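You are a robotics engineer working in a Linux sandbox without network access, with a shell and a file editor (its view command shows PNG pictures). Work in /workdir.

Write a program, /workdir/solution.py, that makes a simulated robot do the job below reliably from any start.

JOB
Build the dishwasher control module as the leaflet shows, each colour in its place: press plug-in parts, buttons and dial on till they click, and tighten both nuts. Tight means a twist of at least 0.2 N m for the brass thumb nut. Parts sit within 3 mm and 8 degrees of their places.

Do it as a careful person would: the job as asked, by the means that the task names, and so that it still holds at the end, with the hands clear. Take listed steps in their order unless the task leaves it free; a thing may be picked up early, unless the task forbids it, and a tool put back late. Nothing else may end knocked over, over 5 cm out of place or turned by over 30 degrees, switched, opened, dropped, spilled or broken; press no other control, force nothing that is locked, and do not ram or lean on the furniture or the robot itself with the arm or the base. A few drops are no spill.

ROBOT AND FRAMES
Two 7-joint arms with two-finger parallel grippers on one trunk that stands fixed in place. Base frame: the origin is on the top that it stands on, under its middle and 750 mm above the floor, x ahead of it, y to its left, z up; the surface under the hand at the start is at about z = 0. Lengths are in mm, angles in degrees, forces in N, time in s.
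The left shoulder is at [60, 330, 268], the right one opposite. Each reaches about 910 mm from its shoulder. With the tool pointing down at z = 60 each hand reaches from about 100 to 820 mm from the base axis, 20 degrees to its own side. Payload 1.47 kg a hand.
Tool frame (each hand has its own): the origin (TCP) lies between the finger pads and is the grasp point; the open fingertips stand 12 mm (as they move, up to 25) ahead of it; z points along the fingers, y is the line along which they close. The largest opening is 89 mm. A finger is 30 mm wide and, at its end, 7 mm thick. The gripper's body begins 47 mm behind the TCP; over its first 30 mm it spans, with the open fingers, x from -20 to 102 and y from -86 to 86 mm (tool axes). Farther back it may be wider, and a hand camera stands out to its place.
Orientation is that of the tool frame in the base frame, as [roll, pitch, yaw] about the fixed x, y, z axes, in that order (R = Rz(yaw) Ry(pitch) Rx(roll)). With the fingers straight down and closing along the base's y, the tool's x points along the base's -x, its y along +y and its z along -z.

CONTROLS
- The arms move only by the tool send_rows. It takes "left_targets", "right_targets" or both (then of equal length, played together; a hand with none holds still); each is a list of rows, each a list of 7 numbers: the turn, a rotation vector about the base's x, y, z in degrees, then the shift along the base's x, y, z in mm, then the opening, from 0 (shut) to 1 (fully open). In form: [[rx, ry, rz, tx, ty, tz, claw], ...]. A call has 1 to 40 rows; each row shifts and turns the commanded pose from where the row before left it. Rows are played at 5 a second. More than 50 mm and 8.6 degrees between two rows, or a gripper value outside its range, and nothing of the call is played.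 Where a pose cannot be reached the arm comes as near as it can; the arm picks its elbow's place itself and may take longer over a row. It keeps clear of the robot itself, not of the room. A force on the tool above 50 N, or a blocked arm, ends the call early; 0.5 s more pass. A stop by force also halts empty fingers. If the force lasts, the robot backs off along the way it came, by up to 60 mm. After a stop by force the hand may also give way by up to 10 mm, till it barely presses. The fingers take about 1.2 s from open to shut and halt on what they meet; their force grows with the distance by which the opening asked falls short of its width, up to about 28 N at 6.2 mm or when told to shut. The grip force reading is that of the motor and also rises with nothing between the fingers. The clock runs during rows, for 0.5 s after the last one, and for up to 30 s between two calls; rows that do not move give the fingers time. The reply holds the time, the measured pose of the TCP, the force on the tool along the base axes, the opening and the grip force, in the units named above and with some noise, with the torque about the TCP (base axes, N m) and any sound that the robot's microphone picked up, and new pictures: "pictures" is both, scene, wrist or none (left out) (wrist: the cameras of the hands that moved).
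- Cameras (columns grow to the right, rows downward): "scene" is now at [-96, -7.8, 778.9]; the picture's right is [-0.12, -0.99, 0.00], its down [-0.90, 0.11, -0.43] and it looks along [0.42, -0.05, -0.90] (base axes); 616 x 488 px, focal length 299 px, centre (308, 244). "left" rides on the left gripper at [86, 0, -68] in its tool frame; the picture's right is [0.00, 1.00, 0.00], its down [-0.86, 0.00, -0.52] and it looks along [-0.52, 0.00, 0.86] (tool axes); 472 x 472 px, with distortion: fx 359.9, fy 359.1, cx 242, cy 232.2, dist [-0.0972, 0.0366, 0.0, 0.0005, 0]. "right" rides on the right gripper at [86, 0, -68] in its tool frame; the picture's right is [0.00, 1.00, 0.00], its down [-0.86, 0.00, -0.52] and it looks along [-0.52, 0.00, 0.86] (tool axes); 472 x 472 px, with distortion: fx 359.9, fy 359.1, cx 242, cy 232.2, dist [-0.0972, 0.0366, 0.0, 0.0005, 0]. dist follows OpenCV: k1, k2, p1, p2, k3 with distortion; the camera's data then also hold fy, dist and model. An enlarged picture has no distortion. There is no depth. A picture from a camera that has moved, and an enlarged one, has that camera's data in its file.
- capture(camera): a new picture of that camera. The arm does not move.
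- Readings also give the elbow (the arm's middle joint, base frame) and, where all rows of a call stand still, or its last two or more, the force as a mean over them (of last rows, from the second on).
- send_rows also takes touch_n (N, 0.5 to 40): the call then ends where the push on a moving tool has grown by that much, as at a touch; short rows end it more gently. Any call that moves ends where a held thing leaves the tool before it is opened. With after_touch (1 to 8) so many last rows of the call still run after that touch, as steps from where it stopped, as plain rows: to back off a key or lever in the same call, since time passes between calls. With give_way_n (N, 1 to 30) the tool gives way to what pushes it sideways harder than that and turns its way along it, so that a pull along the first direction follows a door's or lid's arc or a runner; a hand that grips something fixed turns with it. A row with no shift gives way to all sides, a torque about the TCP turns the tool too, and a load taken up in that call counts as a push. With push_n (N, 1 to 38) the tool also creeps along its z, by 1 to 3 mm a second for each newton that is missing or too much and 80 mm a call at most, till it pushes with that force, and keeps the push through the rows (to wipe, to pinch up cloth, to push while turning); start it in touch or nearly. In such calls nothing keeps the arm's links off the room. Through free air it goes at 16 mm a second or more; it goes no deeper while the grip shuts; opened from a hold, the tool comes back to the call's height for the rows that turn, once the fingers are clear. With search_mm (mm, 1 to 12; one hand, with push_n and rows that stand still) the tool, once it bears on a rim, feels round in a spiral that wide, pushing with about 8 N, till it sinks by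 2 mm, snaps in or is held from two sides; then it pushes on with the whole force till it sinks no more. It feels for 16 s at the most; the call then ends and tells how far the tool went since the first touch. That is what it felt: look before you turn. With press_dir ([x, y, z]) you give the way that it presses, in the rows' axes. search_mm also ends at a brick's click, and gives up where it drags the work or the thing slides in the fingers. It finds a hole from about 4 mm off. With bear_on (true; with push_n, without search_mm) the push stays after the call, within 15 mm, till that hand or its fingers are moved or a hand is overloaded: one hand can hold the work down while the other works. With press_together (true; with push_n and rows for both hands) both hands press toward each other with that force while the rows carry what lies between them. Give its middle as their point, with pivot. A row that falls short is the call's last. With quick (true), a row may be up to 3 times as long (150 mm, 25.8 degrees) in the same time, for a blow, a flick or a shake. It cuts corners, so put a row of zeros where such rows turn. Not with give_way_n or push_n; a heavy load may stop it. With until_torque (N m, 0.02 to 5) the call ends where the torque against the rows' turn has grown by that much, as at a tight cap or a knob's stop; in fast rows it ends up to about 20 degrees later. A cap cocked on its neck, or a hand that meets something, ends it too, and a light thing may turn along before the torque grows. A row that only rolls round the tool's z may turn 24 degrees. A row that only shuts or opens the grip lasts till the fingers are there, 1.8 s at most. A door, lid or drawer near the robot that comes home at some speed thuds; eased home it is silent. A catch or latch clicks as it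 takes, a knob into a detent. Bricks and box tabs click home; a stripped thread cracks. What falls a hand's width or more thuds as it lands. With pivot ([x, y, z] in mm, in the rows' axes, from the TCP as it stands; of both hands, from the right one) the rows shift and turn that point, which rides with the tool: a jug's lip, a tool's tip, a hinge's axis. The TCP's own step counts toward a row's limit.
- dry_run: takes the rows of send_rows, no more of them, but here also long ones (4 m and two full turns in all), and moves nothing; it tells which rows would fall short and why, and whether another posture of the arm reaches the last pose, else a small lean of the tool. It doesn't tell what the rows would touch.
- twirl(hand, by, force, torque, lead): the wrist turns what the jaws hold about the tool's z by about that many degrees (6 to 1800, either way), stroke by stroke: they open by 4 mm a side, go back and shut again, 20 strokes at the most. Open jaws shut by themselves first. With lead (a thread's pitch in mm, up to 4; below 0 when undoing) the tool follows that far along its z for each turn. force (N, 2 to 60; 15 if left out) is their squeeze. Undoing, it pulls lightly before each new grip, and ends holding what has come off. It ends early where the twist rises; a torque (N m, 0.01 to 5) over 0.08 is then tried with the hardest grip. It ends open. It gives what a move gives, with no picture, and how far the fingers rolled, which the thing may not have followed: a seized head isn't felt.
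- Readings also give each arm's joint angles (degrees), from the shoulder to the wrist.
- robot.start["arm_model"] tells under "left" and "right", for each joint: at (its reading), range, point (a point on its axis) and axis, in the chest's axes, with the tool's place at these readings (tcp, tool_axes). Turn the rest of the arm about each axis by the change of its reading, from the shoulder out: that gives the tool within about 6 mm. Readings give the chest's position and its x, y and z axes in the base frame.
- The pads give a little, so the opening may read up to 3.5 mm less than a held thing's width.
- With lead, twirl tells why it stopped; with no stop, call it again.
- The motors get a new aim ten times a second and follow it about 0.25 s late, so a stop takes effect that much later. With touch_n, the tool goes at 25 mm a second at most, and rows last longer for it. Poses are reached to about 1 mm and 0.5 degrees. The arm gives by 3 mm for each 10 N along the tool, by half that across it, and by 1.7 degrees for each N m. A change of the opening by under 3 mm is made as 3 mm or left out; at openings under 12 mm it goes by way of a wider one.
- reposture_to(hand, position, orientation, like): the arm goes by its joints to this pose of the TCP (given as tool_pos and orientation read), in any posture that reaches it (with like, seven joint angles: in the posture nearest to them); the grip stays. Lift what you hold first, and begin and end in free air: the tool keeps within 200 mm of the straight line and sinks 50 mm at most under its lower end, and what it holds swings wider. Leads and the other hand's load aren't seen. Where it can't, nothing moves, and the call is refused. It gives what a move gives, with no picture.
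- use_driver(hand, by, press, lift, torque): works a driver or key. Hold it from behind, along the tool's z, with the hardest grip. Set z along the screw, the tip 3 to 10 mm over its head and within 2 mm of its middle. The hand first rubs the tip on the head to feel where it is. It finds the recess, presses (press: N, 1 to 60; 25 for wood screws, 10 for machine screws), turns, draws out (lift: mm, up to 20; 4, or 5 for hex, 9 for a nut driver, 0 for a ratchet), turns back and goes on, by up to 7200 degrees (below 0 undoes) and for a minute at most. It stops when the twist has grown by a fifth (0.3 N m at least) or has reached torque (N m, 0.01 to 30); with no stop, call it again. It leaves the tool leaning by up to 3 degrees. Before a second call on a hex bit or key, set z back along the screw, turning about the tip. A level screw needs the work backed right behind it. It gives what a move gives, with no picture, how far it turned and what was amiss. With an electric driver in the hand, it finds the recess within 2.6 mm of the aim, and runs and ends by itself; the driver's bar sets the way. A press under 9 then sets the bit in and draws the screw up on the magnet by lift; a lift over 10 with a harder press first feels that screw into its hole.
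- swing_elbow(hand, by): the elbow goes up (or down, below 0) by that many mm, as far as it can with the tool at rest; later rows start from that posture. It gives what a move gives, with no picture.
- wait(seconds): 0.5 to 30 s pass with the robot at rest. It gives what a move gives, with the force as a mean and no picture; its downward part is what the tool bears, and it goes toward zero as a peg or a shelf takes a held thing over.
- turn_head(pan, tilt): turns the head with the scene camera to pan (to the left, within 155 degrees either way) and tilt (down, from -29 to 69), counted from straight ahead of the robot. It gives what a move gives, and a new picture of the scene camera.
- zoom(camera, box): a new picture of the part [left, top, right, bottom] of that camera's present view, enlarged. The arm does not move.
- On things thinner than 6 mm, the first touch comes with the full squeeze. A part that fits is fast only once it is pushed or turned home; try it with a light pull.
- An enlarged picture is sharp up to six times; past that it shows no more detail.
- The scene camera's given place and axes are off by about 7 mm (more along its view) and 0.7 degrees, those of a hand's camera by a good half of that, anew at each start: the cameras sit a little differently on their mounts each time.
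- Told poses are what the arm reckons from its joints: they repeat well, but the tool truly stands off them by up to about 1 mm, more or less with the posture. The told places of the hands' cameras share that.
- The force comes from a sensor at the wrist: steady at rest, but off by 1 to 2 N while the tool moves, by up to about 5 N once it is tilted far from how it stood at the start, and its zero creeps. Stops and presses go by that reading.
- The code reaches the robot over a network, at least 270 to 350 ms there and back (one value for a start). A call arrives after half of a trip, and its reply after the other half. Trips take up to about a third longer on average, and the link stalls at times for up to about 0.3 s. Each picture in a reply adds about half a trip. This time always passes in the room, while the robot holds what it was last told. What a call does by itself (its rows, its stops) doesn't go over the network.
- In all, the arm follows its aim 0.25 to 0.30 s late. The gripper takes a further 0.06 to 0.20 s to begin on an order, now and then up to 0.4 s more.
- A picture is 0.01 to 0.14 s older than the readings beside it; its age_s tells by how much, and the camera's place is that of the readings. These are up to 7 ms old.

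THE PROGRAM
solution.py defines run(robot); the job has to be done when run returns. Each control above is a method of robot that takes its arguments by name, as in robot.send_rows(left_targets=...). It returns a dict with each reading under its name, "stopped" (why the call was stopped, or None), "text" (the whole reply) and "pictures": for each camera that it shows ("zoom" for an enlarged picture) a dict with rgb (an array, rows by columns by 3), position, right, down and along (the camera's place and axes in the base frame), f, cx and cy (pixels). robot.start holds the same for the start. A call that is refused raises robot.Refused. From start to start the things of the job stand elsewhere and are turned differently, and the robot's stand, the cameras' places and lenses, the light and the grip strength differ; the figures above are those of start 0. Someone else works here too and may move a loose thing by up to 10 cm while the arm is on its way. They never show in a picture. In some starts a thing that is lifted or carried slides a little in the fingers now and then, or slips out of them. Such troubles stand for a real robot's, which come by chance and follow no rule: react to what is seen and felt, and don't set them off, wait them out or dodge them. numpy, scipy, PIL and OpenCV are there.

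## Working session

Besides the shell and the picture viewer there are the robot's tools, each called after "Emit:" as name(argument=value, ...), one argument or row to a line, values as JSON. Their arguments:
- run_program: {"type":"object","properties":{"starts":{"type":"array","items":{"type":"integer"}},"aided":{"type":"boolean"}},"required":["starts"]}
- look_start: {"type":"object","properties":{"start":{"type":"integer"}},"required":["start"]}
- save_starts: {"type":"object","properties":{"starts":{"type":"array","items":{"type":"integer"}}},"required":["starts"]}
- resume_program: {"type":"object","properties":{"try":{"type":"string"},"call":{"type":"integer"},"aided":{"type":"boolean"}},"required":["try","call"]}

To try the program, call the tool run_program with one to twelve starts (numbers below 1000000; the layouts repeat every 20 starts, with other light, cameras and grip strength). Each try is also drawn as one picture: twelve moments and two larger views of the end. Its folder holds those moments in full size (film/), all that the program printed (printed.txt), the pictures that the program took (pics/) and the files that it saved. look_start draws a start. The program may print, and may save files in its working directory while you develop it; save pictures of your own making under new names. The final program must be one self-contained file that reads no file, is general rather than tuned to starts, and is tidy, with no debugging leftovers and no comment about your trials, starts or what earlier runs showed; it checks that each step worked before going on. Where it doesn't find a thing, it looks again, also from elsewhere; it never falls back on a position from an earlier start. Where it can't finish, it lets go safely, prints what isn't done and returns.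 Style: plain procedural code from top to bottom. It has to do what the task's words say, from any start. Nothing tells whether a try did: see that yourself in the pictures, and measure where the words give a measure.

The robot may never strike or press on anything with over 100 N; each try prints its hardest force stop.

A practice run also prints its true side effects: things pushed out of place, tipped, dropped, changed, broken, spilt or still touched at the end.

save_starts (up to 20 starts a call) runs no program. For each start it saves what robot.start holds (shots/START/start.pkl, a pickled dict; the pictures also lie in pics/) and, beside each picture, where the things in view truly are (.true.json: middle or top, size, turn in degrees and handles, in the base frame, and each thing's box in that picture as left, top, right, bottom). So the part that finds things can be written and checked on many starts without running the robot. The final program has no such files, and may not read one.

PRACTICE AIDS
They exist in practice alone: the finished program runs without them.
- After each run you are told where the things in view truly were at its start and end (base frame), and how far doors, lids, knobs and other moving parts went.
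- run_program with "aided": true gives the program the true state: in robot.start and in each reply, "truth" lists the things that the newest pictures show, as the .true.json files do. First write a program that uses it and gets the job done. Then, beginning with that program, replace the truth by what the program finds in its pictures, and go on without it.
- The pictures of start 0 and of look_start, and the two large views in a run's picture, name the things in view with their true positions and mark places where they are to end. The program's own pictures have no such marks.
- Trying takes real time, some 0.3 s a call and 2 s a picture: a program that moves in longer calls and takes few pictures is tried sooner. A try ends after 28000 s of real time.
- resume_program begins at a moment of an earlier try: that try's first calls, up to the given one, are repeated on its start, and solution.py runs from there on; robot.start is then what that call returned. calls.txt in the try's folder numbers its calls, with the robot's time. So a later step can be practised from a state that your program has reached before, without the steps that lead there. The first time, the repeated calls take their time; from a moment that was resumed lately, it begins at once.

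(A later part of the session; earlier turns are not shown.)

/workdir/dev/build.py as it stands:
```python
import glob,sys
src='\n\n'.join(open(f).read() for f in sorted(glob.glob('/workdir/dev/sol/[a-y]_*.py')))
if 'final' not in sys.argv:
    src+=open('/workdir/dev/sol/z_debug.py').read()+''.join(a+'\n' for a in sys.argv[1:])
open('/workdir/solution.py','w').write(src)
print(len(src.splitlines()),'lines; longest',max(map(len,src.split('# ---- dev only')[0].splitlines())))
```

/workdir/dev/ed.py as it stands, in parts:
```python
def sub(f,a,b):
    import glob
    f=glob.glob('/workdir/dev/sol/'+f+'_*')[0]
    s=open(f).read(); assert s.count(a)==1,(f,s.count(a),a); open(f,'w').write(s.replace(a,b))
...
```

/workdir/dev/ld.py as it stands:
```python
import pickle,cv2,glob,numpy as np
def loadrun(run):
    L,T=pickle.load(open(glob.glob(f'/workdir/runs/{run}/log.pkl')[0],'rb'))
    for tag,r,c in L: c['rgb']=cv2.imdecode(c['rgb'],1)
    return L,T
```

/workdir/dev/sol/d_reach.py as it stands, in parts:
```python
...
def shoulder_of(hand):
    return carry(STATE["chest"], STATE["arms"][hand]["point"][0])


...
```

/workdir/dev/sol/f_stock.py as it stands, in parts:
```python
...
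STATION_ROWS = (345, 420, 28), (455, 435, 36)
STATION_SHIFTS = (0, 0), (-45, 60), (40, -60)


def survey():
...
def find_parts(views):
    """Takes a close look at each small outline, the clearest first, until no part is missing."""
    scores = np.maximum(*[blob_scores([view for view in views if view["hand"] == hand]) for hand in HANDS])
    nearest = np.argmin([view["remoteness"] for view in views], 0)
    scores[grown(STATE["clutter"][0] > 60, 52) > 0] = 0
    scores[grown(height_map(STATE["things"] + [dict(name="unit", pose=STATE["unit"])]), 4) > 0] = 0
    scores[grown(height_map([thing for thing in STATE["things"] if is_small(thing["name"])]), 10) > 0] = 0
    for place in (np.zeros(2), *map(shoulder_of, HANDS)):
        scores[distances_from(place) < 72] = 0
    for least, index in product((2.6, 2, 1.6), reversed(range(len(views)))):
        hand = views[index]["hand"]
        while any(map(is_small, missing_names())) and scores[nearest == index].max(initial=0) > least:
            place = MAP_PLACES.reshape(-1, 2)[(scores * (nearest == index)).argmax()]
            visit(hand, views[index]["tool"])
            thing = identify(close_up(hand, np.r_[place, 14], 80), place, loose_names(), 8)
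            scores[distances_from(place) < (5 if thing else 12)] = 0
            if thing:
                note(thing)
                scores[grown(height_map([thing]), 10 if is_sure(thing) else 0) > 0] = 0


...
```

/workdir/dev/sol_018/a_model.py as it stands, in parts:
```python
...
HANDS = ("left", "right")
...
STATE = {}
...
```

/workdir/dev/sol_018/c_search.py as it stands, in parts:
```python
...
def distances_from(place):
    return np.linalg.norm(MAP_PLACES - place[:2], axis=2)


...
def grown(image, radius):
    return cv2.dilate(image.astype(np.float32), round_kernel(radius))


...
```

View /workdir/dev/s1.png

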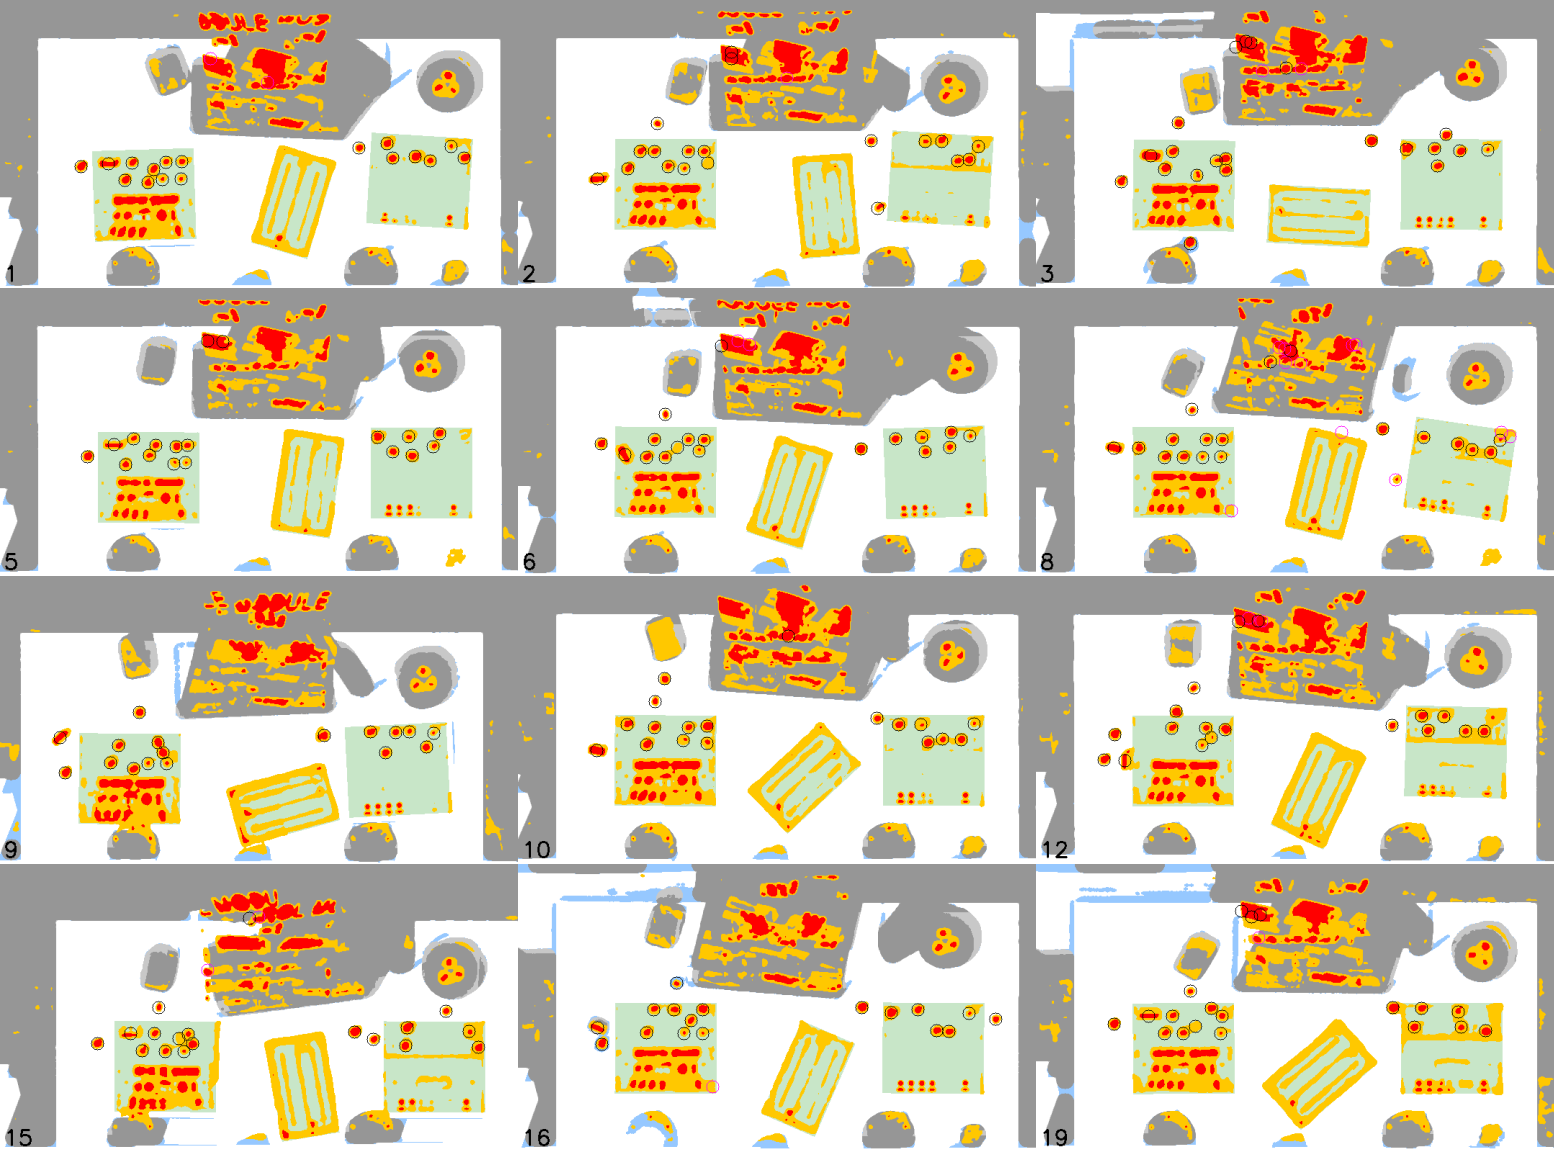

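```bash
cd /workdir/dev; export OMP_NUM_THREADS=1; cat ed.py; cat > e32.py <<'EOF'
exec(open('/workdir/dev/ed.py').read())
sub('f', '''    scores[grown(STATE["clutter"][0] > 60, 52) > 0] = 0
''', '''    scores[grown(STATE["clutter"][0] > 60, 52) > 0] = 0
    scores[np.minimum(*[distances_from(shoulder_of(hand)) for hand in HANDS]) > WORKING_REACH] = 0
''')
sub('f', '''STATION_SHIFTS = (0, 0), (-45, 60), (40, -60)
''', '''STATION_SHIFTS = (0, 0), (-45, 60), (40, -60)
WORKING_REACH = 620
''')
EOF
python3 e32.py; python3 build.py; (python3 mock.py 0 1 2 3 4 > /tmp/m1.txt 2>&1 & python3 mock.py 5 6 7 8 9 > /tmp/m2.txt 2>&1; wait); tail -n 30 /tmp/m1.txt /tmp/m2.txt | cut -c1-260
```

```text
def sub(f,a,b):
    import glob
    f=glob.glob('/workdir/dev/sol/'+f+'_*')[0]
    s=open(f).read(); assert s.count(a)==1,(f,s.count(a),a); open(f,'w').write(s.replace(a,b))
def redef(f,name,new):
    import glob,re
    f=glob.glob('/workdir/dev/sol/'+f+'_*')[0]
    s=open(f).read(); m=re.search(r'^def '+name+r'\(.*?(?=\n\n\n|\n?\Z)',s,re.S|re.M); assert m,name
    open(f,'w').write(s[:m.start()]+new.strip('\n')+s[m.end():])
2080 lines; longest 120
==> /tmp/m1.txt <==
      down c5 [380.  51.  33.] az90 t66 [ 74.  46. -20.  86. -21. 106. 147.]
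   blue plug right move c51 gap5 [145. 269.  30.] az-56 t-15 [ 78.  26.   1. 105.  16.  39. 124.]
      down c3 [261. 248.  44.] az-60 t-15 [ 67.  27.   1. 101.  16.  44. 117.]
   blue plug right tip c5 gap5 [257. 255.  35.] az120 t3 [ 71.  33.   0.  90.   3.  55. -51.]
      down c4 [268. 236.  40.] az120 t66 [  54.   28.    0.  115.   93.   57. -139.]
   yellow plug right tip c0 gap5 [342. 182.  37.] az108 t-10 [ 63.  34.   0.  87.  -8.  67. -41.]
      down c4 [370.  -4.  33.] az-60 t66 [ 64.  37.   7.  99. -48.  99. 150.]
   fascia right fit c2 gap8 [ 266. -455.   62.] az90 t-0 [ -31.  -44.   -0.  167.    0.   57. -121.]
   nut right move c28 gap5 [ 419. -231.   30.] az179 t-15 [  17.  -15.   -1.  159.  -12.   23. -152.]
      down c1 [ 371. -200.   36.] az180 t-15 [  26.  -24.   -1.  164.  -15.   27. -143.]
   nut right [234.  22.  78.] [168, 12] [  64.    1.   -0.  144.    0.   35. -143.]
   nut right [ 222. -194.   78.] [168, 0] [  40.  -42.    0.  178.    0.   43. -149.]
   red cap right move c29 gap5 [ 457. -435.   27.] az17 t0 [-15.  -1.   0. 139.   0.  42. -32.]
      down c2 [ 380. -219.   33.] az90 t0 [ 19. -15.   0. 153.   0.  43. -71.]
{'rows': 340, 'repost': 98, 'z300': 7, 'z200': 17, 'z250': 19, 'z100': 48, 'z150': 7} 0 40
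start 4
  calib left -148->-148 t28  calib left -68->-68 t15  calib left 12->12 t15  calib right -6->-6 t15  calib right 74->74 t15  calib right 154->154 t15
   board left fit c17 gap8 [208. 440.  45.] az0 t-15 [-29. -42.   0. 168.  -7.  68. -25.]
   relay left tip c0 gap5 [290. 630.  29.] az36 t-10 [-51.  -0.  -0. 136.  -3.  54. -13.]
      down c8 [251. 505.  41.] az-60 t66 [-147.   25.   69.  142.   23.   78. -144.]
   white plug left tip c9 gap5 [370. 349.  39.] az74 t-10 [ -9. -19.   0. 154.  12.  50.  57.]
      down c7 [320.  18.  34.] az90 t66 [ 81.  47. -21.  85. -16. 109. 151.]
   blue plug left tip c7 gap5 [424. 406.  27.] az238 t-3 [ -10.   -9.   -0.  148.   -4.   39. -130.]
      down c7 [320. 237.  32.] az270 t66 [  59.  -37.  -88.  162.   31.   52. -135.]
   fascia left fit c23 gap8 [ 229. -316.   64.] az268 t18 [ 73.  31.   1.  93.   8.  39. -24.]
   nut left move c25 gap5 [377. -99.  30.] az207 t-15 [ 59.  19.  -1. 113. -20.  49. -81.]
      down c1 [318. -21.  36.] az210 t-15 [ 64.   3.  -5. 133. -21.  46. -75.]
   nut left [137. -44.  78.] [168, 72] [ 78.  -1.   0. 146.   0.  35.  87.]
   nut left [184. 167.  78.] [168, 48] [ 26. -51.  39. 178.  38.  52. 105.]
{'rows': 261, 'repost': 80, 'z300': 15, 'z250': 8, 'z200': 7, 'z100': 42, 'z150': 8} 0 33

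==> /tmp/m2.txt <==
   relay left tip c0 gap5 [374. 404.  37.] az-89 t-10 [ -8. -20.  -1. 156. -15.  43. -86.]
      down c6 [275.  79.  33.] az210 t66 [ -34.   30.   54.  131.   27.   76. -141.]
   blue plug left move c29 gap5 [477. 265.  30.] az191 t-15 [   8.   -6.    1.  149.  -13.   23. -148.]
      down c1 [377.  70.  36.] az180 t-15 [  41.   -7.    1.  148.  -20.   30. -121.]
   blue plug left tip c0 gap5 [380.  82.  29.] az90 t-10 [ 36.  -5.  -1. 145.  14.  35. 114.]
      down c5 [364.  60.  33.] az30 t66 [ 65.  14.   6. 137. -69.  76. 151.]
   fascia right fit c1 gap8 [ 277. -473.   62.] az262 t-0 [-33. -38.   0. 164.   0.  54.  65.]
   nut right fit c16 gap5 [ 427. -263.   28.] az210 t0 [ 134.   14. -123.  146.   17.   43.  147.]
   nut right [172. -69.  78.] [168, 132] [ 67. -20.   0. 165.   0.  35. -18.]
   nut right [ 381. -123.   78.] [108, 12] [  33.   -1.    0.  146.   -0.   35. -138.]
{'rows': 251, 'repost': 83, 'z300': 7, 'z200': 9, 'z250': 17, 'z100': 43, 'z150': 6, 'z400': 1} 0 32
start 9
  calib left -154->-154 t15  calib left -74->-74 t15  calib left 6->6 t15  calib right -17->-17 t15  calib right 63->63 t15  calib right 143->143 t15
   board right fit c30 gap8 [207. 341.  45.] az-0 t-15 [74. 58. -3. 45. 17. 82. 69.]
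   relay left tip c0 gap5 [281. 522.  29.] az26 t-10 [-39. -17.  -0. 153.  -3.  53. -12.]
      down c7 [320.  82.  33.] az90 t66 [ 80.  37. -21. 103. -19. 101. 153.]
   relay left tip c0 gap5 [439. 322.  29.] az103 t-10 [ -5.  -8.   2. 147.  16.  40.  88.]
      down c4 [320.  82.  33.] az90 t66 [ 80.  37. -21. 103. -19. 101. 153.]
   white plug left tip c0 gap5 [324. 236.  37.] az251 t-10 [ 26. -28.  -0. 162. -14.  48. -74.]
      down c6 [320.  51.  33.] az90 t66 [ 80.  41. -21.  94. -17. 105. 152.]
   blue plug left tip c8 gap5 [280. 333.  35.] az120 t3 [ 16. -46. -17. 171. -18.  57. 135.]
      down c5 [320.  84.  32.] az90 t66 [ 80.  36. -21. 103. -19. 101. 153.]
   yellow plug left tip c0 gap5 [346. 256.  37.] az203 t-10 [  18.  -31.   -1.  167.  -11.   38. -131.]
      down c6 [320.  51.  33.] az90 t66 [ 80.  41. -21.  94. -17. 105. 152.]
   fascia right fit c14 gap8 [ 242. -418.   64.] az-87 t-15 [-37. -44.  -1. 166.  12.  69.  44.]
   nut right [163.  19.  78.] [168, 144] [ 73.  -4.   0. 150.   0.  34. -10.]
   nut right [ 220. -189.   78.] [168, 132] [ 41. -41.  -0. 178.  -0.  43. -22.]
   dial right move c24 gap5 [ 382. -505.   35.] az183 t0 [-29. -10.   0. 147.   0.  43. 148.]
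      down c4 [ 350. -140.   33.] az270 t-0 [ 33. -14.   0. 151.   0.  42. 123.]
{'rows': 302, 'repost': 97, 'z300': 23, 'z250': 15, 'z200': 12, 'z100': 40, 'z150': 7} 0 38
```

```bash
cd /workdir/dev; grep -hE "^start|^\{|Setback|Not done|built|BARRED|can't" /tmp/m1.txt /tmp/m2.txt | cut -c1-200; grep -hE " c[5-9][0-9] " /tmp/m1.txt /tmp/m2.txt | cut -c1-200; cat sol/z_debug.py
```

```text
start 0
{'rows': 226, 'repost': 68, 'z300': 4, 'z200': 9, 'z250': 2, 'z100': 48, 'z150': 5} 0 28
start 1
{'rows': 289, 'repost': 91, 'z300': 7, 'z200': 9, 'z250': 26, 'z100': 41, 'z150': 7, 'z400': 1} 0 39
start 2
{'rows': 315, 'repost': 105, 'z300': 12, 'z200': 12, 'z250': 13, 'z150': 8, 'z100': 59, 'z400': 1} 0 46
start 3
{'rows': 340, 'repost': 98, 'z300': 7, 'z200': 17, 'z250': 19, 'z100': 48, 'z150': 7} 0 40
start 4
{'rows': 261, 'repost': 80, 'z300': 15, 'z250': 8, 'z200': 7, 'z100': 42, 'z150': 8} 0 33
start 5
{'rows': 277, 'repost': 86, 'z300': 5, 'z200': 9, 'z250': 14, 'z100': 52, 'z150': 5, 'z400': 1} 0 35
start 6
{'rows': 300, 'repost': 98, 'z300': 8, 'z200': 7, 'z250': 17, 'z100': 57, 'z150': 9} 0 40
start 7
{'rows': 279, 'repost': 83, 'z300': 6, 'z250': 5, 'z200': 9, 'z100': 53, 'z400': 2, 'z150': 8} 0 36
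start 8
{'rows': 251, 'repost': 83, 'z300': 7, 'z200': 9, 'z250': 17, 'z100': 43, 'z150': 6, 'z400': 1} 0 32
start 9
{'rows': 302, 'repost': 97, 'z300': 23, 'z250': 15, 'z200': 12, 'z100': 40, 'z150': 7} 0 38
   blue plug right move c51 gap5 [145. 269.  30.] az-56 t-15 [ 78.  26.   1. 105.  16.  39. 124.]


# ---- dev only
import time as _time, pickle as _pickle, builtins as _b, traceback as _tb
np.set_printoptions(precision=1, suppress=True, linewidth=250)
def log(*a):
    with open("log.txt", "a") as f: f.write(f"{STATE.get('reading', {}).get('clock', 0):7.1f} " + " ".join(str(x) for x in a) + "\n")
def print(*a):
    log("PRINT", *a); _b.print(round(STATE["reading"]["clock"]), *a)
def _pt(T): return f"{T[:3, 3]} az{azimuth_of(T):.0f} t{tilt_of(T):.1f}"
def _pp(T): return f"{T[:3, 3]} yaw{heading(T[:3, 0]):.1f} lean{lean_of(T):.1f}"
def _tw(T): return np.r_[T[:3, 3], Rotation.from_matrix(T[:3, :3]).as_rotvec(degrees=True)]
_N = [0]; _PICS = []
_call = call
def call(control, **a):
    _N[0] += 1
    try: r = _call(control, **a)
    except Exception as e:
        _N[0] -= not isinstance(e, Setback)
        log(f"#{_N[0]}", control, "EXC", type(e).__name__, str(e)[:200], {k: np.round(v) for k, v in a.items() if k in ("position", "like")})
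        if isinstance(e, Setback): log("    at", [_pt(tool_pose(h)) for h in STATE["out"]], STATE["reading"].get("stopped"), STATE["reading"].get("heard"))
        raise
    if control == "dry_run":
        _N[0] -= 1; log("    dry", "NO" if "no clear" in r["text"] else "ok"); return r
    h = a.get("hand") or ("left" if "left_targets" in a else "right" if "right_targets" in a else None)
    if h:
        o = {k: v for k, v in a.items() if k in ("touch_n", "push_n", "search_mm", "until_torque")}
        extra = f"j{np.round(joints_of(h))} like{np.round(a['like'])}" if "like" in a else f"F{r[h + '_force']} Tz{r[h + '_wrist_torque'][2]}"
        log(f"#{_N[0]}", h[0], control[:4], len(a.get(h + "_targets", [])), o or "", _pt(tool_pose(h)), extra, "o", r[h + "_opening"], r.get("heard") or "", "STOP " + r["stopped"][:75] if r["stopped"] else "")
    for c in r.get("pictures", {}).values():
        c = dict(c); c["rgb"] = cv2.imencode(".jpg", c["rgb"], [cv2.IMWRITE_JPEG_QUALITY, 97, cv2.IMWRITE_JPEG_SAMPLING_FACTOR, cv2.IMWRITE_JPEG_SAMPLING_FACTOR_444])[1]
        st = {k: STATE[k] for k in ("mount", "unit", "trays", "load", "steps", "calibrated", "things", "fallen", "built")}; st["built"] = {k: st["built"][k] for k in ("size", "solids")}
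        with open("pics.pkl", "ab") as f: _pickle.dump((_N[0], a["camera"], {k: v for k, v in STATE["reading"].items() if k not in ("pictures", "text", "arm_model")}, c, st), f)
        log(f"#{_N[0]}", control, a["camera"])
    return r
def _spy(name, show):
    f = globals()[name]
    def g(*a, **k):
        t = _time.process_time(); r = f(*a, **k); s = show(r, *a, **k)
        if s: log("   ", name, s, f"({_time.process_time() - t:.1f}s)")
        return r
    globals()[name] = g
_spy("identify", lambda r, v, p, *a: f"{np.round(p[:2])} -> " + (f"{r['name']} q{r['quality']:.2f} {_pp(r['pose'])}" if r else "None"))
_spy("surety", lambda r, n, v, q, p: f"{n} {q:.2f} {r:.2f} {_pp(p)}")
_spy("find_large", lambda r, n, v: f"{n} " + (_pp(r) if r is not None else "None"))
_spy("calibrate", lambda r, h, *a: f"{h} q{r[0]:.2f} {_pp(r[1])} mount {_tw(STATE['mount'][h])}")
_spy("plan_grip", lambda r, t, *a: f"{t['name']} cost {r['cost']:.1f} " + (f"{r['hand']} {r['aim']} gap{r['gap']} {_pt(r['tool'])}" if "hand" in r else ""))
_spy("plan_setting_down", lambda r, l: f"cost {r['cost']:.1f} " + (_pt(r["tool"]) if "hand" in r else ""))
_spy("measure_unit", lambda r, *a: _pp(STATE["unit"]))
_spy("add_to_unit", lambda r, s: f"DONE {s} clicked {STATE['clicked']}")
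_spy("seated_tool", lambda r, *a: _pt(r))
_spy("fit_from_two_sides", lambda r, v, o, n, p: f"{n} q{r[0]:.2f} {_pp(r[1])}")
_spy("find_on_unit", lambda r, n: f"{n} " + str([(round(t["quality"], 2), _pp(t["pose"])) for t in STATE["things"] if t["name"] == n and covers_unit(t)]))
_spy("take_stock", lambda r: f"missing {missing_names()} doubtful {[(t['name'], t['pose'][:3, 3]) for t in STATE['things'] if not is_sure(t)]}")
_Q = []
_fit_flat = fit_flat
def fit_flat(*a, **k):
    r = _fit_flat(*a, **k); _Q.append(r[0]); return r
_refine = refine; _R = []
def refine(*a, **k):
    r = _refine(*a, **k); _R.append(r); return r
_check_hold = check_hold
def check_hold(view):
    _R.clear(); old = STATE["load"]["hold"]
    try: _check_hold(view)
    finally:
        d = lambda p: _tw(inverse(view["tool"]) @ p @ inverse(old) @ shift(*old[:3, 3])) - np.r_[old[:3, 3], 0, 0, 0]
        s = best_of(_R[1:], _R[0][1]); log("    check_hold", STATE["load"]["name"], f"q{_R[0][0]:.2f}", d(_R[0][1]), f"slid q{s[0]:.2f}", d(s[1]))
_check_seat = check_seat
def check_seat(view, step):
    old = seat_of(step)
    try: _check_seat(view, step)
    finally: log("    check_seat", step[0], f"q{_Q[-1]:.2f}", _tw(inverse(old) @ seat_of(step))[[0, 1, 5]])
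_spy("look_again", lambda r, h, t, e: None if is_small(t["name"]) else f"{t['name']} q{_Q[-1]:.2f} {_pp(t['pose'])}")
_work_on = work_on
def work_on(step):
    log("== ROUND", step)
    if step[0] == STOP_AT or STATE["reading"]["clock"] > CAP: raise KeyboardInterrupt
    _work_on(step)
_run = run
STOP_AT = None; CAP = 3200
def run(robot):
    try: _run(robot)
    except KeyboardInterrupt: pass
    except Exception: log(_tb.format_exc()); _b.print(_tb.format_exc()[-600:])
DROP = False; _DROPPED = set()
_begin = begin
def begin(robot):
    _begin(robot)
    if DROP:
        rng = np.random.default_rng(int(abs(sum(robot.start["left_joint angles"])) * 1000))
        plug, late = [PLUG_INS[k] for k in rng.permutation(10)], [(NUTS + KNOBS)[k] for k in rng.permutation(7)]
        STATE["steps"] = [STEPS[0], *plug, STEPS[11], *late] if rng.random() < .55 else [STEPS[0], STEPS[11], *late, *plug]
_carry_to_seat = carry_to_seat
def carry_to_seat(step):
    r = _carry_to_seat(step)
    if DROP and is_small(step[0]) and step not in _DROPPED:
        _DROPPED.add(step); h = STATE["load"]["hand"]; log("TEST DROP", step)
        set_jaws(h, STATE["load"]["width"] + 8); set_jaws(h, 0)
    return r
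RESUME = None
_begin2 = begin
def begin(robot):
    if RESUME is None: return _begin2(robot)
    import base64, zlib
    d = _pickle.loads(zlib.decompress(base64.b64decode(RESUME)))
    STATE.update(robot=robot, reading=robot.start, stale=False, surveys=1, failures=[], faults=[], clicked=False, homes={}, refusals=[])
    STATE.update(d); STATE["claw"] = {h: 0. if STATE["load"] and STATE["load"]["hand"] == h else min(1., opening_of(h) / 88.7) for h in HANDS}
    for l in STATE["lens"].values(): l["rgb"] = np.zeros((472, 472, 3))
    note_clutter(np.array([MAP_PLACES[..., 0] > 460] * 3))
```

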